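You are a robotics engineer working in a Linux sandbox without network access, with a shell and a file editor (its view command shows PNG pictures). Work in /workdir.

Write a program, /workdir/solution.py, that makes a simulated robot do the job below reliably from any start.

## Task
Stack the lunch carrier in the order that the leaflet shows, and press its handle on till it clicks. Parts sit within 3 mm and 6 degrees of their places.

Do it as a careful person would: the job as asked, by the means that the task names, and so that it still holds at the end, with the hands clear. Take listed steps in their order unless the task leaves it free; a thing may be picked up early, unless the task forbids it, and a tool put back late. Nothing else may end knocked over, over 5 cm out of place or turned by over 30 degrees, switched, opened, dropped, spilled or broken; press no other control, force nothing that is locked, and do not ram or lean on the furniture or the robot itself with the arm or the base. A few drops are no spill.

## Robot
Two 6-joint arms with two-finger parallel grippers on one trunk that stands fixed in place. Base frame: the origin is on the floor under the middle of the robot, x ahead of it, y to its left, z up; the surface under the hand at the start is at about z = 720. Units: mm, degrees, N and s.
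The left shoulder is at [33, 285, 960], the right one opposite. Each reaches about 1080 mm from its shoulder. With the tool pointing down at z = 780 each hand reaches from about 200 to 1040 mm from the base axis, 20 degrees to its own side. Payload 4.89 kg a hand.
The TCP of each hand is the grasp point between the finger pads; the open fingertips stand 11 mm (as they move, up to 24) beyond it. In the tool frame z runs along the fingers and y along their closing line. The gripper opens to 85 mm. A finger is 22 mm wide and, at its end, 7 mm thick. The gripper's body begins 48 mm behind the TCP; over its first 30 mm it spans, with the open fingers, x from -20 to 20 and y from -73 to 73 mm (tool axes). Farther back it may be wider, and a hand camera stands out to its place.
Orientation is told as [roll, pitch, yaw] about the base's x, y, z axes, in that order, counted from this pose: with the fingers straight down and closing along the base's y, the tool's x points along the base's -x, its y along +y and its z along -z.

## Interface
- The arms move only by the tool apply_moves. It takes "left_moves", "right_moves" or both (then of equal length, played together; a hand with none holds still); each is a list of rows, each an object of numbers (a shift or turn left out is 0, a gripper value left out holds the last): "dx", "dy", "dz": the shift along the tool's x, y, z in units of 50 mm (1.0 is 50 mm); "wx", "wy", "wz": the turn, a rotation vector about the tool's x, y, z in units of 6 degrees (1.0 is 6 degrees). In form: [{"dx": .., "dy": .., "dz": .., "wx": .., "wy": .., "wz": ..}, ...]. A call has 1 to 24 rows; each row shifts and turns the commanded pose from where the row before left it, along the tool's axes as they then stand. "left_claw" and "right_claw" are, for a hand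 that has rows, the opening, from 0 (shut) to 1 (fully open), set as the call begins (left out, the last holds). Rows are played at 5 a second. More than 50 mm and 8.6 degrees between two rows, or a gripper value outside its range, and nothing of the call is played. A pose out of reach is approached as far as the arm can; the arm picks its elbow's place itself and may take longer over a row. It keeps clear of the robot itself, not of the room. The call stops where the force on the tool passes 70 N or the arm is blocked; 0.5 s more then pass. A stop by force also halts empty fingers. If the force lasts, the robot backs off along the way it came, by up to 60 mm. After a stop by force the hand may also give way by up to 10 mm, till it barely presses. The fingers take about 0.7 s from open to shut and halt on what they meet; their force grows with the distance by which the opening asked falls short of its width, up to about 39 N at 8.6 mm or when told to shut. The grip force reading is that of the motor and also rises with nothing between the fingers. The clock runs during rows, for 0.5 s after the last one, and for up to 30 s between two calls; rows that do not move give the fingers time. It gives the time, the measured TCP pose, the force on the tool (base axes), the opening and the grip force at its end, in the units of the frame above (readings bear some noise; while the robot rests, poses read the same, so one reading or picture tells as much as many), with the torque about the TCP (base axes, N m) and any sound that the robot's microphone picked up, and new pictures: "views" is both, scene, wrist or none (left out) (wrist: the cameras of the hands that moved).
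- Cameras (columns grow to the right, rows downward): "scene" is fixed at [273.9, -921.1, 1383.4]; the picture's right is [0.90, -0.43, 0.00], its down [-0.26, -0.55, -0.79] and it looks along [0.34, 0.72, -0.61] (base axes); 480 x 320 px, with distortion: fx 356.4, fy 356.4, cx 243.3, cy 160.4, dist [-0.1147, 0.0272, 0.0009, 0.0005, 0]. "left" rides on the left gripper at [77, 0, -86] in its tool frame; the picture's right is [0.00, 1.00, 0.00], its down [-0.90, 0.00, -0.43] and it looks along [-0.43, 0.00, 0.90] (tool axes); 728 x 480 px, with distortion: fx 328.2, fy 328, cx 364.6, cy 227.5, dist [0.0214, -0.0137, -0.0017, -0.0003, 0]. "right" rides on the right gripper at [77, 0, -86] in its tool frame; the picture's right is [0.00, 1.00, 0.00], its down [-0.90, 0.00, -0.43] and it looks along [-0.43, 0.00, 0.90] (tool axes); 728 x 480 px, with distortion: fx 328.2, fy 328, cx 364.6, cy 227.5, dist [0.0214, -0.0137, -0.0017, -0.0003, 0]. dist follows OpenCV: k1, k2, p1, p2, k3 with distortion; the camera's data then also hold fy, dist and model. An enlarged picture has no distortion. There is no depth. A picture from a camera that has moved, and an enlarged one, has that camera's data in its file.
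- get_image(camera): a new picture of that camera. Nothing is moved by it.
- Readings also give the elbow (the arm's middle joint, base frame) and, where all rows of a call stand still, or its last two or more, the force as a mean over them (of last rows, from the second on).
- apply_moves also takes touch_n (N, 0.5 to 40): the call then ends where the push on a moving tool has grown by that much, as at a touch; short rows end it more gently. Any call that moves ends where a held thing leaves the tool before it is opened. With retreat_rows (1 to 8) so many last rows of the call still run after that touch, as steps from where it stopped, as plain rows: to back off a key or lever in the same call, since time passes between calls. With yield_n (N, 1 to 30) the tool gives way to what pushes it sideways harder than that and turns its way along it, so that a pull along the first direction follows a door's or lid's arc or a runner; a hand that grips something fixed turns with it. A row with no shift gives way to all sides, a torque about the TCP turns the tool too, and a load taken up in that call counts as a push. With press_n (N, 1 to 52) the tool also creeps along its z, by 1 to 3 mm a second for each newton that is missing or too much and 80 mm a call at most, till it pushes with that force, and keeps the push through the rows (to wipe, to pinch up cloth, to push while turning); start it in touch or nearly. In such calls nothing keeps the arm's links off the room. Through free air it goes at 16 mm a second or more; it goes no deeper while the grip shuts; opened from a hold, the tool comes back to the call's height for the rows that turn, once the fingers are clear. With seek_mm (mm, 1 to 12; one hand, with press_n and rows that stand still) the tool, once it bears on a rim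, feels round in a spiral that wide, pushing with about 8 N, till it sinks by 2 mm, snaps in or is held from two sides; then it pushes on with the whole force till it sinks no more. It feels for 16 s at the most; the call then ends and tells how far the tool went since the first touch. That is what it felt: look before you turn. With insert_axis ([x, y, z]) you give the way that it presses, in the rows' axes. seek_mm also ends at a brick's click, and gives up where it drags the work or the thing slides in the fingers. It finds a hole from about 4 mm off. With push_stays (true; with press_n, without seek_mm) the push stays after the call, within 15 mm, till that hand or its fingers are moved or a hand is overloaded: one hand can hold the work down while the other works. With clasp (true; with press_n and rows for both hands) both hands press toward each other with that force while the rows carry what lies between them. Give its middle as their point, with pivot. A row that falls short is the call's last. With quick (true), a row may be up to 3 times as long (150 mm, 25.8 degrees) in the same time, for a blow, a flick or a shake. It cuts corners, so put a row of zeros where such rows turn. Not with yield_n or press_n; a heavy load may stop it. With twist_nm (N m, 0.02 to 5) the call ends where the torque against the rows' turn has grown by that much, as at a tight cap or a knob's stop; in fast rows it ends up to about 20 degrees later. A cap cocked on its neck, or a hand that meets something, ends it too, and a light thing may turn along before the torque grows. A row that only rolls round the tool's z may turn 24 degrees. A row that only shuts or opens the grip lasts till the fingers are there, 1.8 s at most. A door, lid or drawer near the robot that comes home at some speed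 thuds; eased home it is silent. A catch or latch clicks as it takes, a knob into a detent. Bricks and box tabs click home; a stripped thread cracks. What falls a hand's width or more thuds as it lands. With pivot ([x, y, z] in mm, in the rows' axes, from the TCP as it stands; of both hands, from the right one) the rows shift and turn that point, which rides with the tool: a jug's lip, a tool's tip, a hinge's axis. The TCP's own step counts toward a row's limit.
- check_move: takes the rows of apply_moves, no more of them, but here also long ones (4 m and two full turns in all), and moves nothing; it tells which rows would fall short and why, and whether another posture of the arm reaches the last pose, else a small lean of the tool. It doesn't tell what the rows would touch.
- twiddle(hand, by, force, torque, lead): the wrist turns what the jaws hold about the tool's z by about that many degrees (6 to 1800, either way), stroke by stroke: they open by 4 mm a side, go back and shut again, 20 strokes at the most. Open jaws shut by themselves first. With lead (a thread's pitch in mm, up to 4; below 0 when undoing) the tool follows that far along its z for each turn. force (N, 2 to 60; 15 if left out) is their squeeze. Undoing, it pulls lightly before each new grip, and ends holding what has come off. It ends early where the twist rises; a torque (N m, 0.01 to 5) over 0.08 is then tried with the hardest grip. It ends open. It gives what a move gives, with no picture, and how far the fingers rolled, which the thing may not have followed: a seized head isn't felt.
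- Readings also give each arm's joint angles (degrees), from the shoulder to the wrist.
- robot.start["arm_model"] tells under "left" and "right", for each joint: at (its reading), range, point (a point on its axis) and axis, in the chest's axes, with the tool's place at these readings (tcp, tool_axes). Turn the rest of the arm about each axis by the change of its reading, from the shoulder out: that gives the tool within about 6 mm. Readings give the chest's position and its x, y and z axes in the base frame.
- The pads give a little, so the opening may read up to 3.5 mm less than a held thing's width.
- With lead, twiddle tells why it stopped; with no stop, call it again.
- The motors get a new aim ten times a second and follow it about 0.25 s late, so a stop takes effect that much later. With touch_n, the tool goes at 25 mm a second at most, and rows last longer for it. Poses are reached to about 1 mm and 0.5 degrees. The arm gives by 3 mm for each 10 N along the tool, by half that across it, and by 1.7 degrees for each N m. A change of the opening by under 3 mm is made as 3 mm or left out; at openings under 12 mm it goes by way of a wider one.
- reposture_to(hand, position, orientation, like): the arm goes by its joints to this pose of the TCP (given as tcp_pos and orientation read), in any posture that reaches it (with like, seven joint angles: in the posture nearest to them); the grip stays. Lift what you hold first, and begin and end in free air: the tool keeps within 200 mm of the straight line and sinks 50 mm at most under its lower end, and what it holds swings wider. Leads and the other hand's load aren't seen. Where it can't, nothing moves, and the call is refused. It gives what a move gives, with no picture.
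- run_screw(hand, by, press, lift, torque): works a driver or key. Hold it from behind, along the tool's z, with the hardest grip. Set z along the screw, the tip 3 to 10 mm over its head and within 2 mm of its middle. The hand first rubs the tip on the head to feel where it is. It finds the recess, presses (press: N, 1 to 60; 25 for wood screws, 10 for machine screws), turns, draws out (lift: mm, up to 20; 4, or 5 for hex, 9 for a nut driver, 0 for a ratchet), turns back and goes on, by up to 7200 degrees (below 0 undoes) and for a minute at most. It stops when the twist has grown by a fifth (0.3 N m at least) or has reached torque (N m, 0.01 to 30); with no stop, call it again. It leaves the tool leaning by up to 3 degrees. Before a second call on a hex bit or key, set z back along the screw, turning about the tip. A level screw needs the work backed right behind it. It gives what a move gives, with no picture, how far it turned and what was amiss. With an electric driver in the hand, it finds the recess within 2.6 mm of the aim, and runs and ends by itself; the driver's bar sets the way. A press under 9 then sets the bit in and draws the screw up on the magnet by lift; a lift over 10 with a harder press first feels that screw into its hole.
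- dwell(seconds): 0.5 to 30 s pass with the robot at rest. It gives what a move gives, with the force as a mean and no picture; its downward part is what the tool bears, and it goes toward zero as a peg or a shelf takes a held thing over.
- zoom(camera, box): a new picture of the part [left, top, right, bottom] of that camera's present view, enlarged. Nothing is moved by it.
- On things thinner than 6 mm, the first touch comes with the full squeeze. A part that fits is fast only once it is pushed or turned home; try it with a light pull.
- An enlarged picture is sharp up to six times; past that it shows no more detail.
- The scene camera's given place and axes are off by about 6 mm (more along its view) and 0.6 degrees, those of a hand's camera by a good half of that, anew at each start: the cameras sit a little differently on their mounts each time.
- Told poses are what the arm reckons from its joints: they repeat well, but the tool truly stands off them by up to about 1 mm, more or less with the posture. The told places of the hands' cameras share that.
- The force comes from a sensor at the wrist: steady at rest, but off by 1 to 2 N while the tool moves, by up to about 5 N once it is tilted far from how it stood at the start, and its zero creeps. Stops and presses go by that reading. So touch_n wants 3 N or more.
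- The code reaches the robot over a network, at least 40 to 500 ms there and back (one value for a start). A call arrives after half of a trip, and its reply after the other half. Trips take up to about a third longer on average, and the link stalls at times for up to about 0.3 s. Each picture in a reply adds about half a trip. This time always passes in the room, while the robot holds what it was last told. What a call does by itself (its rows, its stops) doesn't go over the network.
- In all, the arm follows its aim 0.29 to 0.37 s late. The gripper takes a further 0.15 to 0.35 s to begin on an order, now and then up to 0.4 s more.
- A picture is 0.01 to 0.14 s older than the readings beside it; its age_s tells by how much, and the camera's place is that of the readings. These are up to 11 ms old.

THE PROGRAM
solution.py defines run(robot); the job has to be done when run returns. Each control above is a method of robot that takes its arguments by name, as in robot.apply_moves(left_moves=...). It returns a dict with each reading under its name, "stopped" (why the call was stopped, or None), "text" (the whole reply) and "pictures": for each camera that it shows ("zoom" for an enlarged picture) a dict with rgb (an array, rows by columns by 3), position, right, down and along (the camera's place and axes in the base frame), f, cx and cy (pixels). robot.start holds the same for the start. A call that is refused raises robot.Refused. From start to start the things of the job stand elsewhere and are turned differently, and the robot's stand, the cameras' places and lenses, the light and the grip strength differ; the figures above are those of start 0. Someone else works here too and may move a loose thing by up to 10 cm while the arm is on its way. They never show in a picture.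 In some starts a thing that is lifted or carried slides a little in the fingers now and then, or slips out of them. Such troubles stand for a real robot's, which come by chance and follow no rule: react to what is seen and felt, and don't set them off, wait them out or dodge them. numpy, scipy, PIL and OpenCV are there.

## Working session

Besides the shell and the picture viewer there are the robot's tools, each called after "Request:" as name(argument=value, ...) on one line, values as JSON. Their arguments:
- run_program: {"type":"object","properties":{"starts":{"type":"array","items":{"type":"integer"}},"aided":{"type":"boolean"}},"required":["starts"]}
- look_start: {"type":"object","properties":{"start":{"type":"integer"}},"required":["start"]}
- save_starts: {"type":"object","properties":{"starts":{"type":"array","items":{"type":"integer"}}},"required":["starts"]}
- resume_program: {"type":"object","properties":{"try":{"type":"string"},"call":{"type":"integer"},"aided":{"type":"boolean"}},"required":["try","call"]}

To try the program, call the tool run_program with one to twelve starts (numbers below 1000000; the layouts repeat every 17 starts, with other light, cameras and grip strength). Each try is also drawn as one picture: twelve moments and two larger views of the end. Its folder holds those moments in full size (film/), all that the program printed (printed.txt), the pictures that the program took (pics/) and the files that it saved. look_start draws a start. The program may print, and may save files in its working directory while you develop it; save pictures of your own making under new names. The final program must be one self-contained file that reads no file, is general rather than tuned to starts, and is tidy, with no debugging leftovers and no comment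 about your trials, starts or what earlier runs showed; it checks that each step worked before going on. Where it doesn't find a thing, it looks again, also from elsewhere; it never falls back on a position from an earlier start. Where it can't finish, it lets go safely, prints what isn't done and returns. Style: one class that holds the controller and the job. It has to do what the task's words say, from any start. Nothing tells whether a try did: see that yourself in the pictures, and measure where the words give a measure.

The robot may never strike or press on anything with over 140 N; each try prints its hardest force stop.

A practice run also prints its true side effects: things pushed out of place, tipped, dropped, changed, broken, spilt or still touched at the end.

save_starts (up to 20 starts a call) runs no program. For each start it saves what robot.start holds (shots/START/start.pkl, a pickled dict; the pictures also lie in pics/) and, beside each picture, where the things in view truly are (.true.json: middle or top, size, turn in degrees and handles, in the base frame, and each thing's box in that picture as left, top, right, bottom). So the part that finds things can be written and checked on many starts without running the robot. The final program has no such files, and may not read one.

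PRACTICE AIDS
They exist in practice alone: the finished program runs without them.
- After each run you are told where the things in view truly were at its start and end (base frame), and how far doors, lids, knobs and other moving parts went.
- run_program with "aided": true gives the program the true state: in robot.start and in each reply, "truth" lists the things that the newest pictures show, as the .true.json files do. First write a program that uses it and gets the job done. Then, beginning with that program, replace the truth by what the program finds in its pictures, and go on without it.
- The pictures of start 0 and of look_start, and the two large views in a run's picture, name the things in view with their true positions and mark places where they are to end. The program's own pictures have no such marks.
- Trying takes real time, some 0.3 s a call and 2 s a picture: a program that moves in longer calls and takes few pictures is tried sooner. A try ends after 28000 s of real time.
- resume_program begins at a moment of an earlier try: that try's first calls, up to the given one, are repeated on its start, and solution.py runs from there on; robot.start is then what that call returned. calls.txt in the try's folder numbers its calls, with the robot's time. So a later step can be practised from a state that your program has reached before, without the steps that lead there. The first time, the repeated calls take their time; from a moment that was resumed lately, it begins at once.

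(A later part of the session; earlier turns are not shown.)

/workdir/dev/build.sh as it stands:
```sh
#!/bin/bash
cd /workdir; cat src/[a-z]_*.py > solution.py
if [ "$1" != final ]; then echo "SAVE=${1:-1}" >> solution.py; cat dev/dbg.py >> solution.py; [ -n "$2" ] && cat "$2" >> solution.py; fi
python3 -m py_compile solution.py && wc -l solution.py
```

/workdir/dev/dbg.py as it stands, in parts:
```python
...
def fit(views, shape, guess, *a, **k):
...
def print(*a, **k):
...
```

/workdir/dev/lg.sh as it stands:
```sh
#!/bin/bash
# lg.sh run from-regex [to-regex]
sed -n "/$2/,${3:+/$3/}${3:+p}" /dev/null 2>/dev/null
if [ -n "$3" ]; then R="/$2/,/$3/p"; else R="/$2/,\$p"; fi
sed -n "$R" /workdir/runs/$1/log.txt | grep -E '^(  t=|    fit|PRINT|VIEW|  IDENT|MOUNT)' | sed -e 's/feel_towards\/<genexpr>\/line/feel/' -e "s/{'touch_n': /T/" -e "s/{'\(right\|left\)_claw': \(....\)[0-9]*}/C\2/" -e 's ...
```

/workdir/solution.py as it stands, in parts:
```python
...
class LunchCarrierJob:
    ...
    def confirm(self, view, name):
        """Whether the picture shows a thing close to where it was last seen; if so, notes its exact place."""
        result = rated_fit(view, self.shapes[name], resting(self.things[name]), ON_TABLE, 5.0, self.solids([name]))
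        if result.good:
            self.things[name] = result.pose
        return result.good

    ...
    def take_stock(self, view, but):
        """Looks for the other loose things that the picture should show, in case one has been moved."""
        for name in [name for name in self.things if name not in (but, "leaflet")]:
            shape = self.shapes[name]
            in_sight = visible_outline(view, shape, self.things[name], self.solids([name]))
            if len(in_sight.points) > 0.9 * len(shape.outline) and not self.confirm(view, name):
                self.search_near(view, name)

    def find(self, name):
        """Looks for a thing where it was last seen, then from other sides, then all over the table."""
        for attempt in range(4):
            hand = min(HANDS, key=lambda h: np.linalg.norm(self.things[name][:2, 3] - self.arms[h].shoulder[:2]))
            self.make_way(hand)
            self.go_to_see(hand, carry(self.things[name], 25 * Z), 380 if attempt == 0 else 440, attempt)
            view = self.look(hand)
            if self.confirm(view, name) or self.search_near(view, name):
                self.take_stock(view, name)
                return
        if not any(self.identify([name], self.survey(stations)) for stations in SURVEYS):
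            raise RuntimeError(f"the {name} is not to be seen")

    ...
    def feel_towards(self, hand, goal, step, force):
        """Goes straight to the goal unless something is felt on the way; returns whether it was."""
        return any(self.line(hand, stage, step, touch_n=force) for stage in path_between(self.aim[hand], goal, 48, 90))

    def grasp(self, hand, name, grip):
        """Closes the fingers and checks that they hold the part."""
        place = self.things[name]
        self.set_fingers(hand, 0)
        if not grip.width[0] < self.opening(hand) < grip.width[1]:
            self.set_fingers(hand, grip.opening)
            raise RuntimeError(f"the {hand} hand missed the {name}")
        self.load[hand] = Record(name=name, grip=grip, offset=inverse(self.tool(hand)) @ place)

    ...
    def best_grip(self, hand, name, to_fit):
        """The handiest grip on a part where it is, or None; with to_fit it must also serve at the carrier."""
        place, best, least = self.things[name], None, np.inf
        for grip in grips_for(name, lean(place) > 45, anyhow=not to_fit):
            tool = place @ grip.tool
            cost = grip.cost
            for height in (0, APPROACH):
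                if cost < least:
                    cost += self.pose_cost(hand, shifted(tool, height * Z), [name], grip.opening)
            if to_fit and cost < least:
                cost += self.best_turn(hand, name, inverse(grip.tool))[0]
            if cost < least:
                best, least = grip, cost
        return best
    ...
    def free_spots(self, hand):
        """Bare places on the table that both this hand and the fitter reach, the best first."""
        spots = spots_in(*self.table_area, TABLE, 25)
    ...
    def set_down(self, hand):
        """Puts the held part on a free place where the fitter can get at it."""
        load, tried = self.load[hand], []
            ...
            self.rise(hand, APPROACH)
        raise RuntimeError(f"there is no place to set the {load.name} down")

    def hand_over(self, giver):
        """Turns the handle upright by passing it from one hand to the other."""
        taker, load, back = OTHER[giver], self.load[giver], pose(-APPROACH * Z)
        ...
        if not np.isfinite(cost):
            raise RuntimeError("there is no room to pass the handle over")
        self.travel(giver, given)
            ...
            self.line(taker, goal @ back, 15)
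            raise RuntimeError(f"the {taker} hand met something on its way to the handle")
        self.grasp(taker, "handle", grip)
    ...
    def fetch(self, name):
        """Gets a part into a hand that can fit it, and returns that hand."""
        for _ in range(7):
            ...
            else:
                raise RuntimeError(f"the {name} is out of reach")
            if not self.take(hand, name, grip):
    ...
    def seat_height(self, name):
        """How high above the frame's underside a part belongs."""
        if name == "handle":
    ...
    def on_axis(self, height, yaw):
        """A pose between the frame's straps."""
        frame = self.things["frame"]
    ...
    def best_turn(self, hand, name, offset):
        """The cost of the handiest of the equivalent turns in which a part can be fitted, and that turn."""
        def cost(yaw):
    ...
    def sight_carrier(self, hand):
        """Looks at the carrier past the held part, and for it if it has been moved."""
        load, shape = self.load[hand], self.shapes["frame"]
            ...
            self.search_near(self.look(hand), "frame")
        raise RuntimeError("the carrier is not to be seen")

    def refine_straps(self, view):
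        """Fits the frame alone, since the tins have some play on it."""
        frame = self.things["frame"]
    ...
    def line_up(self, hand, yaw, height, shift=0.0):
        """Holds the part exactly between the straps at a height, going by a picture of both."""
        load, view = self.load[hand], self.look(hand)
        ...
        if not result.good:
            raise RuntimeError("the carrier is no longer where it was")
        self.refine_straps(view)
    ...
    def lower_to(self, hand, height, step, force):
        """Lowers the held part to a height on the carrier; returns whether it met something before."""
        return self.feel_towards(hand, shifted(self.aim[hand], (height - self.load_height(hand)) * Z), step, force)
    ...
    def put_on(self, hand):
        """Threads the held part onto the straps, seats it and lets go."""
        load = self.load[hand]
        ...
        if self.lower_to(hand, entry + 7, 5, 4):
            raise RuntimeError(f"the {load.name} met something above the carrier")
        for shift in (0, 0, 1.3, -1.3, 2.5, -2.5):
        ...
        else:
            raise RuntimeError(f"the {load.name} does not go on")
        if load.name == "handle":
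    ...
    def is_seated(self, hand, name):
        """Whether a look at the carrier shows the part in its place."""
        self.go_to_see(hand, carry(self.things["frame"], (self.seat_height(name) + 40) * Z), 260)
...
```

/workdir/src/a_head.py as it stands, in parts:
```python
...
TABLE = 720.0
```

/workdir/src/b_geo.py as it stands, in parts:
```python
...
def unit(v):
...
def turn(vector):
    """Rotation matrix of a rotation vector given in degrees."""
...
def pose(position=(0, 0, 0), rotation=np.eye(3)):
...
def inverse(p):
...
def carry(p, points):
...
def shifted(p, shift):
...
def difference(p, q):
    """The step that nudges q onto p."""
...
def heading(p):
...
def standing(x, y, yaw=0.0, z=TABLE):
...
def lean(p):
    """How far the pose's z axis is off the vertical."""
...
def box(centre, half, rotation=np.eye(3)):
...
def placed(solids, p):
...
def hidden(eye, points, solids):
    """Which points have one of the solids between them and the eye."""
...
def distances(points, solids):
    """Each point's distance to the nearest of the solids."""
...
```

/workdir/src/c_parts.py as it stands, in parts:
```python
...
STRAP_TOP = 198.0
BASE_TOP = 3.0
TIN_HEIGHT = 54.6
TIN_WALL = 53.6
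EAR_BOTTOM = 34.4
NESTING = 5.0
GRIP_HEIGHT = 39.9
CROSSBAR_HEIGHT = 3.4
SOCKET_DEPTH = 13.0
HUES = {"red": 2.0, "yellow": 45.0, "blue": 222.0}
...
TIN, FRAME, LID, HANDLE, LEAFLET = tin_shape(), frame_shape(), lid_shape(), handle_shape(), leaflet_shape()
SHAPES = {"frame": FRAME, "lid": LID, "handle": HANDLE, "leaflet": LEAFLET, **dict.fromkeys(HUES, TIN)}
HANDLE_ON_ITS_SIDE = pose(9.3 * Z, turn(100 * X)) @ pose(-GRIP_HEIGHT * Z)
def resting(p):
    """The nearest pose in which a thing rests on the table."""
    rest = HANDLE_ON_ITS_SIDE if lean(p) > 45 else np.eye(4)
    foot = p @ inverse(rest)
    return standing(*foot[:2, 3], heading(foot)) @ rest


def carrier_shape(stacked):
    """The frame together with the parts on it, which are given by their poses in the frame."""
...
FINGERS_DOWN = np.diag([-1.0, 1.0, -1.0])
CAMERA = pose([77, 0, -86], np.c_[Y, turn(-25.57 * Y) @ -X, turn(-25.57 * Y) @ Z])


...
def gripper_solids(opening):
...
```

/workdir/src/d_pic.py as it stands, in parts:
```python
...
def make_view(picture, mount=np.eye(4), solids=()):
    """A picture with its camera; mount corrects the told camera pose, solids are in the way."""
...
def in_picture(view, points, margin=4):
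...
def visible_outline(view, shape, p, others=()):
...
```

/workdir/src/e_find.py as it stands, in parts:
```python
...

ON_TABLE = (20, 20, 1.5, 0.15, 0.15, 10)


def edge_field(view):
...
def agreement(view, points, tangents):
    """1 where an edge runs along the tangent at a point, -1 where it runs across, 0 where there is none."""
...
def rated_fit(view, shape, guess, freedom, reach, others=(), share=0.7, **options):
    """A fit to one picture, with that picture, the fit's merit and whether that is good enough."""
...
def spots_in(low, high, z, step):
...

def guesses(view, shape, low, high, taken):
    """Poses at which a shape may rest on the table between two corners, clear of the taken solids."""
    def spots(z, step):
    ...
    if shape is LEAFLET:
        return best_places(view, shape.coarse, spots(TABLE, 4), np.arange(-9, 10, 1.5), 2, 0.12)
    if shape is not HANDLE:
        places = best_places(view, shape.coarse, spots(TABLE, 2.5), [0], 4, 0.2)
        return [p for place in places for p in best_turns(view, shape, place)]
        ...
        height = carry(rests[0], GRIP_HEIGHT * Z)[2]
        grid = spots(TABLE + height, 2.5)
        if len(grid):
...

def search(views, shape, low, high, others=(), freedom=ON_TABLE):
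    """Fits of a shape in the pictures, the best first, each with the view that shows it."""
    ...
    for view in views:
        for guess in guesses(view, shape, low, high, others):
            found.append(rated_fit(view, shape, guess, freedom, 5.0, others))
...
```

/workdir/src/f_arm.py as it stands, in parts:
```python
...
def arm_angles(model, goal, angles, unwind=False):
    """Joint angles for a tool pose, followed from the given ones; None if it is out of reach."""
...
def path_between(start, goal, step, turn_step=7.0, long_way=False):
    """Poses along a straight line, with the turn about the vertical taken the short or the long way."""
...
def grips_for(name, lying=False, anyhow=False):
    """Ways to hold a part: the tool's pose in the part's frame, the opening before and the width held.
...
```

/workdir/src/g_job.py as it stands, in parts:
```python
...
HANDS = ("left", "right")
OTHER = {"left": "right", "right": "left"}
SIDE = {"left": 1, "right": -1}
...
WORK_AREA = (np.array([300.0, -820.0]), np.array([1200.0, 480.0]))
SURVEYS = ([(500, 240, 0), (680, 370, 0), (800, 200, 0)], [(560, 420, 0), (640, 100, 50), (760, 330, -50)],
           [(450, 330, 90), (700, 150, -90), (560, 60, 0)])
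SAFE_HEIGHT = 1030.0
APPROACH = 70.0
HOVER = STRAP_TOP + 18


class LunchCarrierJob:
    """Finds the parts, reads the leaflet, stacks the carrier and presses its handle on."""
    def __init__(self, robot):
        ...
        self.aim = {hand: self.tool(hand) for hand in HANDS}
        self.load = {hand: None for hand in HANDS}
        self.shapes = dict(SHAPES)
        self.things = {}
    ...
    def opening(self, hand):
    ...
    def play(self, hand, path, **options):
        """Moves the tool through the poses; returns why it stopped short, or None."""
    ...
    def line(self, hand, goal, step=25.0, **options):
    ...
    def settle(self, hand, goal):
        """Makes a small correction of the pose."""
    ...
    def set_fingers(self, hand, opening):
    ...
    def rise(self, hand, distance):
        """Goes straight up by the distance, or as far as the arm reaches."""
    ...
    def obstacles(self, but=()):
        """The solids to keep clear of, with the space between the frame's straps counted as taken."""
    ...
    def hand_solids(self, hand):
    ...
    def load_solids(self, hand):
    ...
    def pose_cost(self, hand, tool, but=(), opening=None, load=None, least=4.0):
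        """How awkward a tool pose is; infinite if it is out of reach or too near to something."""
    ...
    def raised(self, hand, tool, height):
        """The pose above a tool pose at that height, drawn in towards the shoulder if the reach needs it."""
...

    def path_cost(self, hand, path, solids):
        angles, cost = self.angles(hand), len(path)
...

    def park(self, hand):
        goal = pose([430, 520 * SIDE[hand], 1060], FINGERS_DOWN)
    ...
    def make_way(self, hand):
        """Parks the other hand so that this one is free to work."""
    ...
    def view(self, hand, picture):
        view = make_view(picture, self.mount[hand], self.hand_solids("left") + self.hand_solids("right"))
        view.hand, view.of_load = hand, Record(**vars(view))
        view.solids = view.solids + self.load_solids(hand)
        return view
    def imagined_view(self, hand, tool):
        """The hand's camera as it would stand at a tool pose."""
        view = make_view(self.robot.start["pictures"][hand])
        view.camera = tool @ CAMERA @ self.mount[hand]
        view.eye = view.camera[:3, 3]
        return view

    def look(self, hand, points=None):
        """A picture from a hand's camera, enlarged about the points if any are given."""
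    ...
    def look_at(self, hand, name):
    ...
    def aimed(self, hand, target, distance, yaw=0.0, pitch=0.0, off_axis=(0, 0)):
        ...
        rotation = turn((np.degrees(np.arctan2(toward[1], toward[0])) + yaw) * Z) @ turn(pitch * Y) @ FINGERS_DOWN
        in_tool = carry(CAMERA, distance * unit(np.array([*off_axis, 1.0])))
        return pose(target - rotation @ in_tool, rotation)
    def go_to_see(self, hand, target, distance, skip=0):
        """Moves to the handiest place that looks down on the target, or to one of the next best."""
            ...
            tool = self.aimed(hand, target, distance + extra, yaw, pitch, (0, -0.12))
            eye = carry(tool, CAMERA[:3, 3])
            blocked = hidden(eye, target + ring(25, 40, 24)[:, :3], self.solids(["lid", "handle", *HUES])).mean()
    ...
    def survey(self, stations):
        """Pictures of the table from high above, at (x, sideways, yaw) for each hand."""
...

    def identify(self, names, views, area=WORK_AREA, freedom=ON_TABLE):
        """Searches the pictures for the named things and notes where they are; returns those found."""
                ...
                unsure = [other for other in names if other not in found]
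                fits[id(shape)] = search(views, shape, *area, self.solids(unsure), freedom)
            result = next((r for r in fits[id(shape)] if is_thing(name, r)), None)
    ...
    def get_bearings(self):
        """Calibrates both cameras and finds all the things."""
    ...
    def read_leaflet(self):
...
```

```bash
cd /workdir; python3 - <<'E'
s=open('src/c_parts.py').read()
s=s.replace("BASE_TOP = 3.0","BASE_TOP = 3.5").replace("NESTING = 5.0","NESTING = 5.6").replace("SOCKET_DEPTH = 13.0","SOCKET_DEPTH = 14.0")
s=s.replace('''    """The nearest pose in which a thing rests on the table."""
    rest = HANDLE_ON_ITS_SIDE if lean(p) > 45 else np.eye(4)
    foot = p @ inverse(rest)
    return standing(*foot[:2, 3], heading(foot)) @ rest
''','''    """The nearest pose in which a thing rests on the table, unless it is clearly propped up."""
    rest = HANDLE_ON_ITS_SIDE if lean(p) > 45 else np.eye(4)
    foot = p @ inverse(rest)
    return p if foot[2, 3] > TABLE + 12 or lean(foot) > 4 else standing(*foot[:2, 3], heading(foot)) @ rest
''')
s=s.replace("CAMERA = pose([77, 0, -86], np.c_[Y, turn(-25.57 * Y) @ -X, turn(-25.57 * Y) @ Z])\n","")
open('src/c_parts.py','w').write(s)

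s=open('src/e_find.py').read()
s=s.replace('''def guesses(view, shape, low, high, taken):
    """Poses at which a shape may rest on the table between two corners, clear of the taken solids."""''','''def guesses(view, shape, low, high, taken, level):
    """Poses at which a shape may rest at a level between two corners, clear of the taken solids."""''')
s=s.replace("spots(TABLE, 4)","spots(level, 4)").replace("spots(TABLE, 2.5)","spots(level, 2.5)").replace("spots(TABLE + height, 2.5)","spots(level + height, 2.5)")
s=s.replace("def search(views, shape, low, high, others=(), freedom=ON_TABLE):","def search(views, shape, low, high, others=(), freedom=ON_TABLE, level=TABLE):").replace("guesses(view, shape, low, high, others):","guesses(view, shape, low, high, others, level):")
s=s.replace("ON_TABLE = (20, 20, 1.5, 0.15, 0.15, 10)\n","ON_TABLE = (20, 20, 1.5, 0.15, 0.15, 10)\nPROPPED_UP = (20, 20, 8, 5, 5, 10)\n")
open('src/e_find.py','w').write(s)

s=open('src/g_job.py').read()
s=s.replace('''        self.load = {hand: None for hand in HANDS}
''','''        self.lens = {hand: make_view(robot.start["pictures"][hand]) for hand in HANDS}
        self.camera = {hand: inverse(self.tool(hand)) @ self.lens[hand].told for hand in HANDS}
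        self.load = {hand: None for hand in HANDS}
''')
i=s.index('    def path_cost('); j=s.index('    def park(')
s=s[:i]+'''    def path_cost(self, hand, path, solids, limit):
        """What speaks against a path: its length, narrow places, and carrying high or over other things."""
        angles, load, cost = self.angles(hand), self.load[hand], len(path)
        if load:
            places = np.array([(tool @ load.offset)[:3, 3] for tool in path])
            beneath = distances(places * [1, 1, 0] + (TABLE + 10) * Z, self.obstacles()) < 70
            cost += (np.maximum(places[:, 2] - TABLE - 60, 0) / 40).sum() + 3 * beneath.sum()
        for tool in path:
            angles = arm_angles(self.arms[hand], tool, angles)
            if angles is None or cost > limit:
                return np.inf
            clearance = self.clearance(hand, tool, angles, solids, load=load)
            if clearance < 2:
                return np.inf
            cost += (max(0, 55 - clearance) / 22) ** 2
        return cost

    def routes(self, hand, start, goal):
        """Lists of corners from start to goal; the hand turns on the way from the second to the third."""
        yield [start, start, goal]
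        for height in (880, 950, 1030, 1090):
            if height > min(start[2, 3], goal[2, 3]):
                yield [start, self.raised(hand, start, height), self.raised(hand, goal, height), goal]
        if self.load[hand] and start[2, 3] < goal[2, 3] + 30:
            way = (goal[:3, 3] - start[:3, 3]) * [1, 1, 0]
            for part, aside in product((1, 0.7, 0.35), (0, 70, -70, 140, -140)):
                low = pose(start[:3, 3] + part * way + aside * np.cross(Z, unit(way)), goal[:3, :3])
                yield [start, start, low, self.raised(hand, low, goal[2, 3]), goal]

    def travel(self, hand, goal, opening=None):
        """Takes the hand to a pose in free air by the safest of several routes."""
        start, other = self.aim[hand], OTHER[hand]
        solids = self.obstacles() + self.hand_solids(other) + self.load_solids(other)
        solids += placed([box([20, 0, -190], [85, 50, 115])], self.tool(other))
        unexplored = "frame" not in self.things or "leaflet" not in self.things
        solids.append(box([750, -150, TABLE], [900, 900, min(265, start[2, 3] - TABLE - 30) if unexplored else 12]))
        best, least = None, np.inf
        for long_way in (False, True):
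            for corners in self.routes(hand, start, goal) if best is None else ():
                legs = [(a, b, long_way and i == 1) for i, (a, b) in enumerate(zip(corners, corners[1:]))
                        if i == 1 or not np.allclose(a, b)]
                path = [p for a, b, way in legs for p in path_between(a, b, 20, 7, way)]
                cost = self.path_cost(hand, path, solids, least)
                if cost < least:
                    best, least = legs, cost
        if best is None:
            raise RuntimeError(f"the {hand} hand has no free way to {np.round(goal[:3, 3])}")
        step = 22 if self.load[hand] else 40
        path = [p for a, b, way in best for p in path_between(a, b, step, step / 5, way) + [b]] + [goal] * 2
        claw = {} if opening is None else {f"{hand}_claw": min(1.0, opening / 85)}
        stopped = self.play(hand, path, **claw)
        if stopped or np.linalg.norm(difference(goal, self.tool(hand))[:3]) > 25:
            raise RuntimeError(f"the {hand} hand did not get through: {stopped or 'it fell short'}")

'''+s[j:]
s=s.replace('''        view.hand, view.of_load = hand, Record(**vars(view))
''','''        view.hand, view.tool = hand, view.told @ inverse(self.camera[hand])
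        view.of_load = Record(**vars(view))
''')
s=s.replace('''        view = make_view(self.robot.start["pictures"][hand])
        view.camera = tool @ CAMERA @ self.mount[hand]
        view.eye = view.camera[:3, 3]
        return view
''','''        camera = tool @ self.camera[hand] @ self.mount[hand]
        return Record(**{**vars(self.lens[hand]), "camera": camera, "eye": camera[:3, 3]})
''')
s=s.replace("carry(CAMERA, distance","carry(self.camera[hand], distance").replace("eye = carry(tool, CAMERA[:3, 3])","eye = self.imagined_view(hand, tool).eye")
s=s.replace("def identify(self, names, views, area=WORK_AREA, freedom=ON_TABLE):","def identify(self, names, views, area=WORK_AREA, freedom=ON_TABLE, level=TABLE):").replace("self.solids(unsure), freedom)","self.solids(unsure), freedom, level)")
s=s.replace("APPROACH = 70.0\n","APPROACH = 70.0\nCARRY = 50.0\n")
open('src/g_job.py','w').write(s)
E
cat > src/h_work.py <<'E'

    # ------------------------------------------------------------ keeping track of things

    def confirm(self, view, name):
        """Whether the picture shows a thing close to where it was last seen; if so, notes its exact place."""
        result = rated_fit(view, self.shapes[name], resting(self.things[name]), ON_TABLE, 5.0, self.solids([name]))
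        if result.good:
            self.things[name] = result.pose
        return result.good

    def search_near(self, view, name):
        """Searches around a thing's last place: on the table, propped on something, or on the carrier."""
        place = self.things[name][:2, 3]
        ways = [(ON_TABLE, 0)]
        if name != "frame":
            ways += [(PROPPED_UP, 12), (PROPPED_UP, self.seat_height("lid") + NESTING)]
        return any(self.identify([name], [view], (place - 170, place + 170), freedom, TABLE + height)
                   for freedom, height in ways)

    def take_stock(self, view, but):
        """Looks for the other loose things that the picture should show, in case one has been moved."""
        for name in [name for name in self.things if name not in (but, "leaflet")]:
            shape, place = self.shapes[name], self.things[name]
            in_sight = visible_outline(view, shape, place, self.solids([name]))
            if len(in_sight.points) > 0.9 * len(shape.outline) and not self.confirm(view, name):
                self.identify([name], [view], (place[:2, 3] - 130, place[:2, 3] + 130))

    def span(self, hand, places):
        """How far places lie from a hand's shoulder, seen from above."""
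        return np.linalg.norm(places[..., :2] - self.arms[hand].shoulder[:2], axis=-1)

    def find(self, name):
        """Looks for a thing where it was last seen, then from other sides, then all over the table."""
        place = carry(self.things[name], 25 * Z)
        hand = self.fitter if self.span(self.fitter, place) < max(800, self.span(self.helper, place)) else self.helper
        self.make_way(hand)
        for attempt in range(4):
            self.go_to_see(hand, place, 440 if attempt else 380, attempt)
            view = self.look(hand)
            if self.confirm(view, name) or self.search_near(view, name):
                self.take_stock(view, name)
                return
        if not any(self.identify([name], self.survey(stations)) for stations in SURVEYS):
            raise RuntimeError(f"the {name} is not to be seen")

    def measure_load(self, view, holder):
        """Finds how the part really lies in the holder's fingers; returns whether it could be made out."""
        load = self.load[holder]
        tool = view.tool if holder == view.hand else self.tool(holder)
        shape, fits = SHAPES[load.name], []
        for along, out, swing in product((0, -8, 8), (0, 8), (0, -10, 10)):
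            guess = tool @ pose([along, 0, out], turn(swing * Y)) @ load.offset
            fits.append(rated_fit(view.of_load, shape, guess, (6, 3, 6, 3, 6, 4), 6.0,
                                  prior=tool @ load.offset, axes=tool[:3, :3]))
            if fits[-1].merit > shape.least_merit + 0.1:
                break
        best = max(fits, key=lambda result: result.merit)
        if best.good:
            load.offset = inverse(tool) @ best.pose
        return best.good

    # ------------------------------------------------------------ taking and setting down

    def feel_towards(self, hand, goal, step, force):
        """Goes straight to the goal unless something is felt on the way; returns whether it was."""
        return any(self.line(hand, stage, step, touch_n=force) for stage in path_between(self.aim[hand], goal, 48, 90))

    def grasp(self, hand, name, grip):
        """Closes the fingers and checks that they hold the part."""
        self.set_fingers(hand, 0)
        if not grip.width[0] < self.opening(hand) < grip.width[1]:
            self.set_fingers(hand, grip.opening)
            raise RuntimeError(f"the {hand} hand missed the {name}")
        self.load[hand] = Record(name=name, grip=grip, offset=inverse(self.tool(hand)) @ self.things[name])

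    def release(self, hand):
        load, self.load[hand] = self.load[hand], None
        self.things[load.name] = self.tool(hand) @ load.offset
        self.set_fingers(hand, load.grip.opening)

    def over_frame(self, p, within):
        return np.linalg.norm(p[:2, 3] - self.things["frame"][:2, 3]) < within

    def lift(self, name, least):
        """How far a part has to be lifted to be free, which is further on the carrier."""
        place = self.things[name]
        return max(least, TABLE + HOVER + 10 - place[2, 3]) if self.over_frame(place, 60) else least

    def best_grip(self, hand, name, to_fit):
        """The handiest grip on a part where it is, or None; with to_fit it must also serve at the carrier."""
        place, best, least = self.things[name], None, np.inf
        but = [name, "frame"] if self.over_frame(place, 60) else [name]
        for grip in grips_for(name, lean(place) > 45, anyhow=not to_fit):
            cost = grip.cost
            for height in (0, self.lift(name, APPROACH)):
                if cost < least:
                    cost += self.pose_cost(hand, shifted(place @ grip.tool, height * Z), but, grip.opening)
            if to_fit and cost < least:
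                cost += self.best_turn(hand, name, inverse(grip.tool))[0]
            if cost < least:
                best, least = grip, cost
        return best

    def approach(self, hand, name, grip, heights):
        """Goes down to a grip in stages, seeing at each that the part is still there; returns the grip's pose."""
        self.make_way(hand)
        self.travel(hand, shifted(self.things[name] @ grip.tool, self.lift(name, APPROACH) * Z), grip.opening)
        for height in (*heights, None):
            if not self.confirm(self.look_at(hand, name), name):
                raise RuntimeError(f"the {name} is no longer where it was")
            goal = resting(self.things[name]) @ grip.tool
            if height is not None and self.feel_towards(hand, shifted(goal, height * Z), 4, 4):
                raise RuntimeError(f"the {hand} hand met something on its way to the {name}")
        return goal

    def take(self, hand, name, grip):
        self.approach(hand, name, grip, (25, 0))
        self.grasp(hand, name, grip)
        self.rise(hand, self.lift(name, CARRY))

    def free_spots(self, hand):
        """Bare places on the table that both this hand and the fitter reach, the best first."""
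        spots = spots_in(*self.table_area, TABLE, 25)
        room = distances(spots + 10 * Z, self.obstacles())
        cost = np.linalg.norm(spots - self.tool(hand)[:3, 3], axis=1) / 4 + 2 * np.maximum(0, 180 - room) \
            + np.maximum(0, self.span(self.fitter, spots) - 680) + np.maximum(0, self.span(hand, spots) - 780)
        for i in np.flatnonzero(room > 100):
            patch = spots_in(spots[i] - 70, spots[i] + 70, TABLE, 3)
            clutter = [np.abs(agreement(view, patch, X)).mean() for view in self.overviews
                       if in_picture(view, patch).all() and not hidden(view.eye, patch[::37], view.solids).any()]
            cost[i] += 600 * min(clutter, default=0.2)
        return [spots[i] for i in np.argsort(cost) if room[i] > 100]

    def set_down(self, hand):
        """Puts the held part on a free place where the fitter can get at it."""
        load, tried = self.load[hand], []
        self.make_way(hand)
        for spot in self.free_spots(hand):
            if len(tried) == 3 or any(np.linalg.norm(spot - other) < 100 for other in tried):
                continue
            tools = [standing(*spot[:2], yaw) @ load.grip.rest @ inverse(load.offset) for yaw in range(0, 360, 20)]
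            costs = [self.pose_cost(hand, shifted(tool, APPROACH * Z), load=load, least=15)
                     + np.linalg.norm(difference(tool, self.tool(hand))[3:]) / 4 for tool in tools]
            goal = tools[int(np.argmin(costs))]
            if not np.isfinite(min(costs) + self.pose_cost(hand, goal, load=load, least=15)):
                continue
            tried.append(spot)
            self.travel(hand, shifted(goal, CARRY * Z))
            self.measure_load(self.look(hand), hand)
            yaw = heading(self.tool(hand) @ load.offset @ inverse(load.grip.rest))
            goal = standing(*spot[:2], yaw) @ load.grip.rest @ inverse(load.offset)
            self.settle(hand, shifted(goal, CARRY * Z))
            touched = self.feel_towards(hand, shifted(goal, 8 * Z), 5, 6) \
                or self.feel_towards(hand, shifted(goal, -12 * Z), 1.5, 3.5)
            if touched and self.tool(hand)[2, 3] < goal[2, 3] + 12:
                self.release(hand)
                self.rise(hand, APPROACH)
                return
            self.rise(hand, APPROACH)
        raise RuntimeError(f"there is no place to set the {load.name} down")

    def hand_over(self, giver):
        """Turns the handle upright by passing it from one hand to the other."""
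        taker, load, back = OTHER[giver], self.load[giver], pose(-APPROACH * Z)
        options = []
        for x, y, yaw, grip in product((430, 510, 590), (-90, 0, 90), (0, 25, -25), grips_for("handle")):
            place = standing(x, y, yaw + 90 - 90 * SIDE[giver], TABLE + 70) @ pose(rotation=turn(45 * X))
            given, taken = place @ inverse(load.offset), place @ grip.tool
            cost = self.pose_cost(giver, given, load=load, least=25) + self.pose_cost(giver, given @ back, least=25)
            if np.isfinite(cost):
                cost += sum(self.pose_cost(taker, tool, (), grip.opening, least=25) for tool in (taken, taken @ back))
                options.append((cost + np.linalg.norm(given[:3, 3] - self.tool(giver)[:3, 3]) / 20, given, grip))
        cost, given, grip = min(options, key=lambda option: option[0], default=(np.inf, None, None))
        if not np.isfinite(cost):
            raise RuntimeError("there is no room to pass the handle over")
        self.travel(giver, given)
        self.measure_load(self.look(giver), giver)
        self.travel(taker, self.tool(giver) @ load.offset @ grip.tool @ back, grip.opening)
        if not self.measure_load(self.look(taker), giver):
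            raise RuntimeError(f"the handle cannot be made out in the {giver} hand")
        self.things["handle"] = self.tool(giver) @ load.offset
        goal = self.things["handle"] @ grip.tool
        self.settle(taker, goal @ back)
        if self.feel_towards(taker, goal, 4, 4):
            raise RuntimeError(f"the {taker} hand met something on its way to the handle")
        self.grasp(taker, "handle", grip)
        self.release(giver)
        self.line(giver, self.aim[giver] @ back, 12)
        self.park(giver)

    def fetch(self, name):
        """Gets a part into a hand that can fit it, and returns that hand."""
        for _ in range(4):
            self.find(name)
            lying = lean(self.things[name]) > 45
            ways = product((False,), (self.helper, self.fitter)) if lying else \
                product((True, False), (self.fitter, self.helper))
            for to_fit, hand in ways:
                grip = self.best_grip(hand, name, to_fit)
                if grip:
                    break
            else:
                raise RuntimeError(f"the {name} is out of reach")
            self.take(hand, name, grip)
            if lying:
                self.hand_over(hand)
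                hand = OTHER[hand]
            if (to_fit or lying) and np.isfinite(self.best_turn(hand, name, self.load[hand].offset)[0]):
                return hand
            self.set_down(hand)
        raise RuntimeError(f"no grip on the {name} serves to fit it")

    def clear_hands(self):
        """Draws the hands back from whatever they are near, and sets down what they hold."""
        for hand in sorted(HANDS, key=lambda h: self.load[h] is not None):
            if self.tool(hand)[2, 3] < TABLE + 200:
                self.line(hand, self.aim[hand] @ pose(-50 * Z), 10)
            if self.over_frame(self.tool(hand), 140) and self.tool(hand)[2, 3] < TABLE + HOVER + 60:
                self.rise(hand, TABLE + HOVER + 75 - self.tool(hand)[2, 3])
        for hand in HANDS:
            if self.load[hand]:
                self.set_down(hand)

    # ------------------------------------------------------------ building the carrier

    def seat_height(self, name):
        """How high above the frame's underside a part belongs."""
        if name == "handle":
            return STRAP_TOP - SOCKET_DEPTH
        return BASE_TOP + sum(part in HUES for part in self.stacked) * (TIN_HEIGHT - NESTING)

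    def on_axis(self, height, yaw):
        """A pose between the frame's straps."""
        frame = self.things["frame"]
        return standing(*carry(frame, STRAP_TOP * Z)[:2], heading(frame) + yaw, frame[2, 3] + height)

    def best_turn(self, hand, name, offset):
        """The cost of the handiest of the equivalent turns in which a part can be fitted, and that turn."""
        def cost(yaw):
            tools = (self.on_axis(height, yaw) @ inverse(offset) for height in (HOVER, self.seat_height(name)))
            return sum(self.pose_cost(hand, tool, ["frame", name], 20) for tool in tools)

        return min((cost(yaw), yaw) for yaw in range(0, 360, 30 if name == "lid" else 180))

    def sight_carrier(self, hand):
        """Looks at the carrier past the held part, and for it if it has been moved."""
        load, shape = self.load[hand], self.shapes["frame"]
        for attempt in range(4):
            hover = self.on_axis(HOVER + 10, self.best_turn(hand, load.name, load.offset)[1]) @ inverse(load.offset)
            options = []
            for x, y in product((-50, 0, 50), (-160, -110, 110, 160)):
                tool = hover @ pose([x, y, -25 * attempt])
                view = self.imagined_view(hand, tool)
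                view.solids = placed(gripper_solids(self.opening(hand)), tool) \
                    + placed(SHAPES[load.name].solids, tool @ load.offset)
                seen = len(visible_outline(view, shape, self.things["frame"]).points) / len(shape.outline)
                cost = self.pose_cost(hand, tool, load=load, least=12) - 150 * seen + 0.1 * np.hypot(x, y)
                options.append((cost + 0.03 * np.linalg.norm(difference(tool, self.tool(hand))[:3]), tool))
            cost, tool = sorted(options, key=lambda option: option[0])[attempt]
            if not np.isfinite(cost):
                break
            self.travel(hand, tool)
            view = self.look_at(hand, "frame")
            if self.confirm(view, "frame"):
                self.refine_straps(view)
                return
            self.search_near(self.look(hand), "frame")
        raise RuntimeError("the carrier is not to be seen")

    def refine_straps(self, view):
        """Fits the frame alone, since the tins have some play on it."""
        frame = self.things["frame"]
        parts = self.shapes["frame"].solids[len(FRAME.solids):]
        self.things["frame"] = fit([view], FRAME, resting(frame), (0.8, 0.8, 0.8, 0.02, 0.02, 0.6), 2.5,
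                                   self.solids(["frame"]) + placed(parts, frame)).pose

    def line_up(self, hand, yaw, height, shift=0.0):
        """Holds the part exactly between the straps at a height, going by a picture of both."""
        load, view = self.load[hand], self.look(hand)
        if not self.measure_load(view, hand):
            raise RuntimeError(f"the {load.name} cannot be made out in the {hand} hand")
        view.solids = view.of_load.solids + self.load_solids(hand)
        result = rated_fit(view, self.shapes["frame"], self.things["frame"], (1, 1, 1, 0.02, 0.02, 0.5), 3.0,
                           self.solids(["frame"]), share=0.15)
        if result.merit < 0.4:
            raise RuntimeError("the carrier is no longer where it was")
        self.refine_straps(view)
        self.settle(hand, self.on_axis(height, yaw) @ pose(shift * X) @ inverse(load.offset))

    def load_height(self, hand):
        return (self.tool(hand) @ self.load[hand].offset)[2, 3] - self.things["frame"][2, 3]

    def lower_to(self, hand, height, step, force):
        """Lowers the held part to a height on the carrier; returns whether it met something before."""
        drop = self.load_height(hand) - height
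        return drop > 1 and self.feel_towards(hand, shifted(self.aim[hand], -drop * Z), step, force)

    def put_on(self, hand):
        """Threads the held part onto the straps, seats it and lets go."""
        load = self.load[hand]
        seat = self.seat_height(load.name)
        entry = {"handle": STRAP_TOP, "lid": seat + 12}.get(load.name, STRAP_TOP - EAR_BOTTOM)
        self.sight_carrier(hand)
        yaw = self.best_turn(hand, load.name, load.offset)[1]
        self.travel(hand, self.on_axis(HOVER, yaw) @ inverse(load.offset))
        self.line_up(hand, yaw, HOVER)
        if self.lower_to(hand, entry + 7, 5, 4):
            raise RuntimeError(f"the {load.name} met something above the carrier")
        for shift in (0, 0, 1.3, -1.3, 2.5, -2.5):
            self.line_up(hand, yaw, entry + 7, shift)
            stages = ((max(entry - 12, seat + 7), 1.5, 3.5), (seat + 7, 5, 7), (seat - 7, 1.2, 4))
            any(self.lower_to(hand, *stage) for stage in stages)
            if self.load_height(hand) < seat + 2.5:
                self.release(hand)
                self.rise(hand, TABLE + HOVER + 75 - self.tool(hand)[2, 3])
                return
            self.line(hand, shifted(self.aim[hand], max(0, entry + 7 - self.load_height(hand)) * Z), 8)
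        raise RuntimeError(f"the {load.name} does not go on")

    def is_seated(self, name):
        """Whether a look at the carrier shows the part in its place."""
        hand, seat_height = self.fitter, self.seat_height(name)
        self.make_way(hand)
        for attempt in range(2):
            self.go_to_see(hand, carry(self.things["frame"], (seat_height + 40) * Z), 260, attempt)
            view, seat = self.look(hand), self.on_axis(seat_height, 0)
            result = rated_fit(view, SHAPES[name], seat, (5, 5, 8, 2, 2, 4), 6.0, self.solids([name]))
            if result.good:
                self.things[name], error = result.pose, difference(result.pose, seat)
                high_edge = error[2] + TIN_WALL * np.radians(lean(result.pose) - 1)
                if np.hypot(*error[:2]) < 4 and high_edge < 3 and (name == "lid" or abs(error[5]) < 4):
                    return True
        return False

    def press_home(self):
        """Presses on the handle with shut fingers until it clicks, then tries it with a light pull."""
        hand = self.fitter
        self.things["handle"] = self.on_axis(self.seat_height("handle"), 0)
        grip = self.best_grip(hand, "handle", to_fit=True)
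        if grip is None:
            raise RuntimeError("the handle is out of reach")
        goal = self.approach(hand, "handle", grip, (35,))
        self.set_fingers(hand, 0)
        if not self.feel_towards(hand, shifted(goal, 14 * Z), 1.5, 4):
            raise RuntimeError("the fingers did not meet the handle")
        self.heard = ""
        for force in (15, 30, 48):
            self.play(hand, [self.aim[hand]] * 8, press_n=force)
            if "snap" in self.heard or "click" in self.heard:
                break
        self.line(hand, shifted(goal, 35 * Z), 8)
        self.set_fingers(hand, grip.opening)
        if not self.confirm(self.look(hand), "handle"):
            raise RuntimeError("the handle has moved under the press")
        goal = self.things["handle"] @ grip.tool
        if self.feel_towards(hand, goal, 4, 4):
            raise RuntimeError("the fingers met something beside the handle")
        self.grasp(hand, "handle", grip)
        holds = self.feel_towards(hand, shifted(goal, 7 * Z), 1.0, 4.5)
        self.settle(hand, goal)
        self.release(hand)
        self.rise(hand, APPROACH)
        if not holds:
            raise RuntimeError("the handle has not clicked home")

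    def install(self, name):
        """Gets one part into its place, starting over after any trouble."""
        for attempt in range(8):
            try:
                if attempt:
                    self.clear_hands()
                if not (self.over_frame(self.things[name], 100) and self.is_seated(name)):
                    self.put_on(self.fetch(name))
                    if not self.is_seated(name):
                        raise RuntimeError(f"the {name} does not sit in its place")
                if name == "handle":
                    self.press_home()
                break
            except RuntimeError as trouble:
                print(f"Trouble: {trouble}.")
        else:
            raise RuntimeError(f"the {name} could not be fitted")
        self.stacked[name] = pose(self.seat_height(name) * Z)
        self.shapes["frame"] = carrier_shape(self.stacked)
        del self.things[name]

    def run(self):
        try:
            self.get_bearings()
            for name in self.read_leaflet() + ["lid", "handle"]:
                self.install(name)
            print(f"Done: {', '.join(self.stacked)} are stacked, and the handle holds.")
        except RuntimeError as trouble:
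            left_over = [name for name in (*HUES, "lid", "handle") if name not in self.stacked]
            print(f"Not done, as {trouble}. Still to fit: {', '.join(left_over)}.")
        try:
            if "frame" in self.things:
                self.clear_hands()
            for hand in HANDS:
                self.park(hand)
        except RuntimeError as trouble:
            print(f"The hands are not parked, as {trouble}.")


def run(robot):
    LunchCarrierJob(robot).run()
E
dev/build.sh 1
```

```text
1535 solution.py
```

Request:
run_program(starts=[1,2,3,4], aided=true)

```text
start 1: the program ran to its end; ended at 566 s after 276 calls; force stops 0; side effects: none; picture: runs/010_start1/film.png
truly, at the start (base frame, mm): lunch carrier frame middle [756.0, -235.0, 819.0], turned 163.0 degrees; red lunch tin middle [636.0, -453.0, 747.0], turned -159.0 degrees; blue lunch tin middle [557.0, 64.0, 747.0], turned 125.0 degrees; yellow lunch tin middle [909.0, -499.0, 747.0], turned -86.0 degrees; lunch carrier lid middle [764.0, -15.0, 736.0], turned 48.0 degrees; lunch carrier handle middle [604.0, -242.0, 732.0], turned -88.0 degrees
truly, at the end (base frame, mm): lunch carrier frame middle [756.0, -233.0, 819.0], turned 164.0 degrees; red lunch tin middle [756.0, -233.0, 751.0], turned 164.0 degrees; blue lunch tin middle [757.0, -233.0, 800.0], turned 163.0 degrees; yellow lunch tin middle [755.0, -232.0, 849.0], turned -16.0 degrees; lunch carrier lid middle [756.0, -233.0, 887.0], turned 32.0 degrees; lunch carrier handle middle [756.0, -233.0, 929.0], turned -16.0 degrees
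Trouble: the red is no longer where it was.
Trouble: the blue slipped out of the right hand.
Trouble: the yellow does not go on.
Trouble: the handle slipped out of the left hand.
Done: red, blue, yellow, lid, handle are stacked, and the handle holds.

start 2: the program ran to its end; ended at 615 s after 315 calls; force stops 0; side effects: none; picture: runs/010_start2/film.png
truly, at the start (base frame, mm): lunch carrier frame middle [749.0, -312.0, 819.0], turned 6.0 degrees; red lunch tin middle [564.0, -351.0, 747.0], turned -168.0 degrees; blue lunch tin middle [819.0, 130.0, 747.0], turned 6.0 degrees; yellow lunch tin middle [692.0, -556.0, 747.0], turned -159.0 degrees; lunch carrier lid middle [566.0, 125.0, 736.0], turned 128.0 degrees; lunch carrier handle middle [609.0, -111.0, 732.0], turned 141.0 degrees
truly, at the end (base frame, mm): lunch carrier frame middle [750.0, -314.0, 819.0], turned 3.0 degrees; red lunch tin middle [750.0, -313.0, 751.0], turned -177.0 degrees; blue lunch tin middle [750.0, -315.0, 800.0], turned 3.0 degrees; yellow lunch tin middle [750.0, -315.0, 849.0], turned -177.0 degrees; lunch carrier lid middle [750.0, -314.0, 887.0], turned 165.0 degrees; lunch carrier handle middle [750.0, -314.0, 929.0], turned 3.0 degrees
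Trouble: the blue does not go on.
Trouble: the blue slipped out of the right hand.
Trouble: the lid slipped out of the right hand.
Trouble: the lid slipped out of the right hand.
Trouble: the handle slipped out of the left hand.
Done: red, blue, yellow, lid, handle are stacked, and the handle holds.

start 3: the program ran to its end; ended at 508 s after 237 calls; force stops 0; side effects: none; picture: runs/010_start3/film.png
truly, at the start (base frame, mm): lunch carrier frame middle [764.0, -162.0, 819.0], turned -115.0 degrees; red lunch tin middle [526.0, -405.0, 747.0], turned 113.0 degrees; blue lunch tin middle [743.0, 266.0, 747.0], turned -177.0 degrees; yellow lunch tin middle [744.0, -542.0, 747.0], turned 108.0 degrees; lunch carrier lid middle [528.0, -69.0, 736.0], turned -97.0 degrees; lunch carrier handle middle [709.0, 5.0, 732.0], turned 157.0 degrees
truly, at the end (base frame, mm): lunch carrier frame middle [764.0, -162.0, 819.0], turned -115.0 degrees; red lunch tin middle [764.0, -163.0, 751.0], turned -116.0 degrees; blue lunch tin middle [764.0, -162.0, 800.0], turned 64.0 degrees; yellow lunch tin middle [764.0, -163.0, 849.0], turned -116.0 degrees; lunch carrier lid middle [764.0, -162.0, 887.0], turned -115.0 degrees; lunch carrier handle middle [673.0, -132.0, 732.0], turned 69.0 degrees
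Trouble: the red is no longer where it was.
Trouble: the blue slipped out of the left hand.
Trouble: the blue slipped out of the left hand.
Trouble: the lid slipped out of the right hand.
Trouble: the handle slipped out of the left hand.
Trouble: the handle is out of reach.
Trouble: the handle is out of reach.
Trouble: the handle is out of reach.
Trouble: the handle is out of reach.
Trouble: the handle is out of reach.
Trouble: the handle is out of reach.
Trouble: the handle is out of reach.
Not done, as the handle could not be fitted. Still to fit: handle.

start 4: the program ran to its end; ended at 412 s after 199 calls; force stops 0; side effects: none; picture: runs/010_start4/film.png
truly, at the start (base frame, mm): lunch carrier frame middle [657.0, -144.0, 819.0], turned -166.0 degrees; red lunch tin middle [737.0, -392.0, 747.0], turned 2.0 degrees; blue lunch tin middle [910.0, 144.0, 747.0], turned -78.0 degrees; yellow lunch tin middle [844.0, -210.0, 747.0], turned -73.0 degrees; lunch carrier lid middle [602.0, 64.0, 736.0], turned 134.0 degrees; lunch carrier handle middle [849.0, -64.0, 745.0], turned -23.0 degrees
truly, at the end (base frame, mm): lunch carrier frame middle [658.0, -145.0, 819.0], turned -166.0 degrees; red lunch tin middle [658.0, -145.0, 751.0], turned 13.0 degrees; blue lunch tin middle [658.0, -145.0, 800.0], turned -167.0 degrees; yellow lunch tin middle [658.0, -146.0, 849.0], turned -167.0 degrees; lunch carrier lid middle [658.0, -144.0, 888.0], turned 117.0 degrees; lunch carrier handle middle [658.0, -145.0, 929.0], turned 14.0 degrees
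Done: red, blue, yellow, lid, handle are stacked, and the handle holds.
```

```bash
cd /workdir; for s in 1 2 3; do echo == $s; W=150 dev/lg.sh 010_start$s 'read_leaflet run' | grep -v '^VIEW' | grep -B2 'slipped' | grep -v '^--' | sed 's/stopped in row/ROW/; s/(.* hand).*//' ; done; echo;  for s in 1 3; do W=150 dev/lg.sh 010_start$s 'read_leaflet run' | grep -B7 -A4 'no longer'; done
```

```text
== 1
 t=183.9 r take/grasp/set_fingers n=3 [511.6, 33.4, 782.1] [0.1, 0.0, -55.1] err 0.9 0.15 F [0.1, -1.2, 0.6] w 5.2 {'right_claw': 0.0} 
 t=185.5 r take/rise/line n=4 [512.1, 34.5, 832.7] [0.1, 0.0, -55.1] err 0.6 0.11 F [0.3, -0.3, -1.2] w 0.0 ROW 4 
PRINT Trouble: the blue slipped out of the right hand.
 t=443.8 l take/rise/line n=4 [621.3, -206.9, 801.8] [9.9, 0.0, -88.6] err 1.0 0.13 F [-0.3, 0.5, -0.9] w 4.1 
 t=448.9 l fetch/hand_over/travel n=37 [468.5, -155.3, 801.0] [-34.3, -0.2, -17.5] err 115.4 20.37 F [-0.9, -1.1, 0.9] w 0.0 ROW 20 (left h
PRINT Trouble: the handle slipped out of the left hand.
== 2
 t=282.9 r take/grasp/set_fingers n=3 [684.4, 45.7, 782.4] [0.1, 0.3, 1.6] err 0.2 0.26 F [-0.2, -0.5, 1.1] w 3.6 {'right_claw': 0.0} 
 t=284.4 r take/rise/line n=4 [684.3, 45.8, 831.9] [0.1, 0.1, 1.5] err 0.6 0.07 F [-0.2, -0.2, -0.2] w 0.0 ROW 4 
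PRINT Trouble: the blue slipped out of the right hand.
 t=415.2 r take/rise/line n=4 [565.2, 123.3, 811.1] [0.0, -0.3, 30.2] err 1.0 0.22 F [-0.3, -0.1, -0.9] w 23.8 
 t=425.1 r put_on/sight_carrier/travel n=51 [625.8, -518.7, 970.1] [0.0, -0.3, 4.0] err 142.2 0.11 F [-0.6, -0.2, -0.2] w 0.0 ROW 16 (right
PRINT Trouble: the lid slipped out of the right hand.
 t=439.4 r take/rise/line n=4 [626.3, -520.6, 811.3] [0.0, 0.0, -30.1] err 0.4 0.04 F [-0.6, -0.5, -0.6] w 24.1 
 t=442.0 r put_on/sight_carrier/travel n=13 [697.2, -485.5, 967.1] [-0.1, -0.2, -0.5] err 23.4 3.92 F [-0.2, -0.4, -0.4] w 0.0 ROW 9 (right
PRINT Trouble: the lid slipped out of the right hand.
 t=501.2 l take/grasp/set_fingers n=3 [569.8, -103.2, 750.9] [-10.0, 0.0, -38.3] err 0.6 0.08 F [-1.0, -0.8, -0.4] w 4.0 {'left_claw': 0.0} 
 t=502.7 l take/rise/line n=4 [570.1, -103.4, 800.6] [-10.0, 0.0, -38.3] err 0.7 0.06 F [-0.8, -0.5, -1.2] w 0.0 ROW 4 
PRINT Trouble: the handle slipped out of the left hand.
== 3
 t=193.7 l take/rise/line n=4 [748.1, 212.2, 832.4] [-0.2, 0.2, 2.8] err 0.5 0.31 F [-0.4, 0.3, -2.7] w 5.3 
 t=195.5 l put_on/sight_carrier/travel n=30 [712.8, 153.7, 864.1] [0.0, 0.1, -18.2] err 348.7 96.90 F [-0.2, -0.1, -0.4] w 0.0 ROW 5 (left 
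PRINT Trouble: the blue slipped out of the left hand.
 t=214.7 l take/rise/line n=4 [672.5, 266.3, 831.5] [-0.2, 0.0, -89.3] err 1.3 0.20 F [0.5, 0.0, -2.8] w 5.3 
 t=216.7 l put_on/sight_carrier/travel n=23 [639.6, 165.4, 879.3] [0.1, -0.2, -96.2] err 323.5 18.77 F [0.2, 0.1, 0.2] w 0.0 ROW 6 (left ha
PRINT Trouble: the blue slipped out of the left hand.
 t=356.2 r take/rise/line n=4 [529.3, -68.7, 811.0] [0.0, 0.2, 29.7] err 0.3 0.20 F [0.3, 0.3, 0.1] w 23.6 
 t=361.7 r put_on/sight_carrier/travel n=39 [739.4, -384.3, 875.7] [0.0, -0.1, 5.0] err 181.1 0.33 F [0.3, 0.2, 0.9] w 0.0 ROW 23 (right ha
PRINT Trouble: the lid slipped out of the right hand.
 t=428.3 l take/rise/line n=4 [670.1, 2.1, 800.5] [-9.8, 0.2, -23.1] err 0.5 0.28 F [0.2, 0.2, -1.5] w 4.2 
 t=434.6 l fetch/hand_over/travel n=36 [573.9, -48.5, 803.7] [30.2, -0.4, -118.4] err 40.6 38.90 F [-0.6, -1.4, 1.0] w 0.0 ROW 24 (left han
PRINT Trouble: the handle slipped out of the left hand.

 fit confirm ['handle'] sup 0.45 n 285 merit 0.75 d [ 1.1 -2.16 0.56 0.02 -0.01 0.68] at [ 627.87 -242.7 736.79 -88.09 100.01]
 t=102.5 r take/approach/travel n=8 [617.0, -401.7, 852.1] [-0.2, 0.0, 20.8] err 0.7 0.27 F [-0.4, -0.1, -0.1] w 21.8 C0.25 
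VIEW 18 right t=102.5 by look_at approach
 fit confirm ['red'] sup 0.88 n 313 merit 0.93 d [ 1.09 0.76 -1.48 -0.05 -0. 0.1 ] at [ 637.3 -451.09 718.52 20.71 0.05]
 t=106.2 r feel n=12 [617.9, -401.4, 807.2] [-0.1, 0.0, 20.8] err 0.7 0.13 F [0.0, 0.2, -0.2] w 21.8 T4} 
VIEW 19 right t=106.2 by look_at approach
 fit confirm ['red'] sup 0.10 n 276 merit -0.01 d [-0.41 2.99 -0.08 0. 0. 1.55] at [ 636.89 -448.1 719.92 22.26 0. ]
PRINT Trouble: the red is no longer where it was.
 t=108.7 r install/clear_hands/line n=6 [618.0, -401.6, 857.0] [-0.1, 0.0, 20.8] err 0.8 0.10 F [-0.4, -0.2, -0.2] w 21.8 
 t=111.2 r find/go_to_see/travel n=8 [631.1, -451.8, 1020.9] [0.2, 8.0, -3.1] err 0.2 0.20 F [-0.1, 0.0, -0.3] w 21.8 
VIEW 20 right t=111.2 by find fetch
 fit confirm ['red'] sup 0.21 n 401 merit 0.03 d [-1.96 2.04 -1.02 -0. 0. -1.27] at [ 635.33 -449.05 718.98 19.45 0. ]
VIEW 17 right t=103.8 by find fetch
 fit confirm ['red'] sup 0.50 n 400 merit 0.89 d [ 0.85 -0.02 -1.12 0.01 -0.01 -0.06] at [ 525.4 -406.79 718.88 113.29 0.01]
 fit confirm ['lid'] sup 0.44 n 148 merit 0.92 d [ 1.95 -0.79 -0.84 0.02 0.02 0. ] at [528.27 -70.12 719.16 0. 0.03]
 fit confirm ['handle'] sup 0.53 n 257 merit 0.78 d [ 0.41 -0.49 0.3 -0.03 -0. -0.14] at [697.39 -21.53 736.53 156.26 100.03]
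 t=107.7 r take/approach/travel n=12 [574.0, -385.4, 851.5] [0.0, 0.2, -66.7] err 0.7 0.20 F [-0.2, -0.1, 0.6] w 22.0 C0.25 
VIEW 18 right t=107.7 by look_at approach
 fit confirm ['red'] sup 0.05 n 323 merit -0.03 d [-0.25 0.09 -0.12 0.01 0. 0.75] at [ 525.15 -406.7 719.88 114.04 0.01]
PRINT Trouble: the red is no longer where it was.
 t=110.1 r install/clear_hands/line n=5 [574.1, -385.8, 901.4] [0.0, 0.2, -66.7] err 0.4 0.15 F [0.3, 0.2, 0.4] w 22.0 
 t=113.5 r find/go_to_see/travel n=12 [520.1, -406.9, 1021.8] [0.2, 8.0, 1.5] err 0.6 0.26 F [0.2, 0.5, 0.4] w 22.0 
VIEW 19 right t=113.5 by find fetch
 fit confirm ['red'] sup 0.20 n 400 merit -0.07 d [-0.81 3.31 0.37 -0. -0. 2.15] at [ 524.6 -403.48 720.37 115.44 0. ]
```

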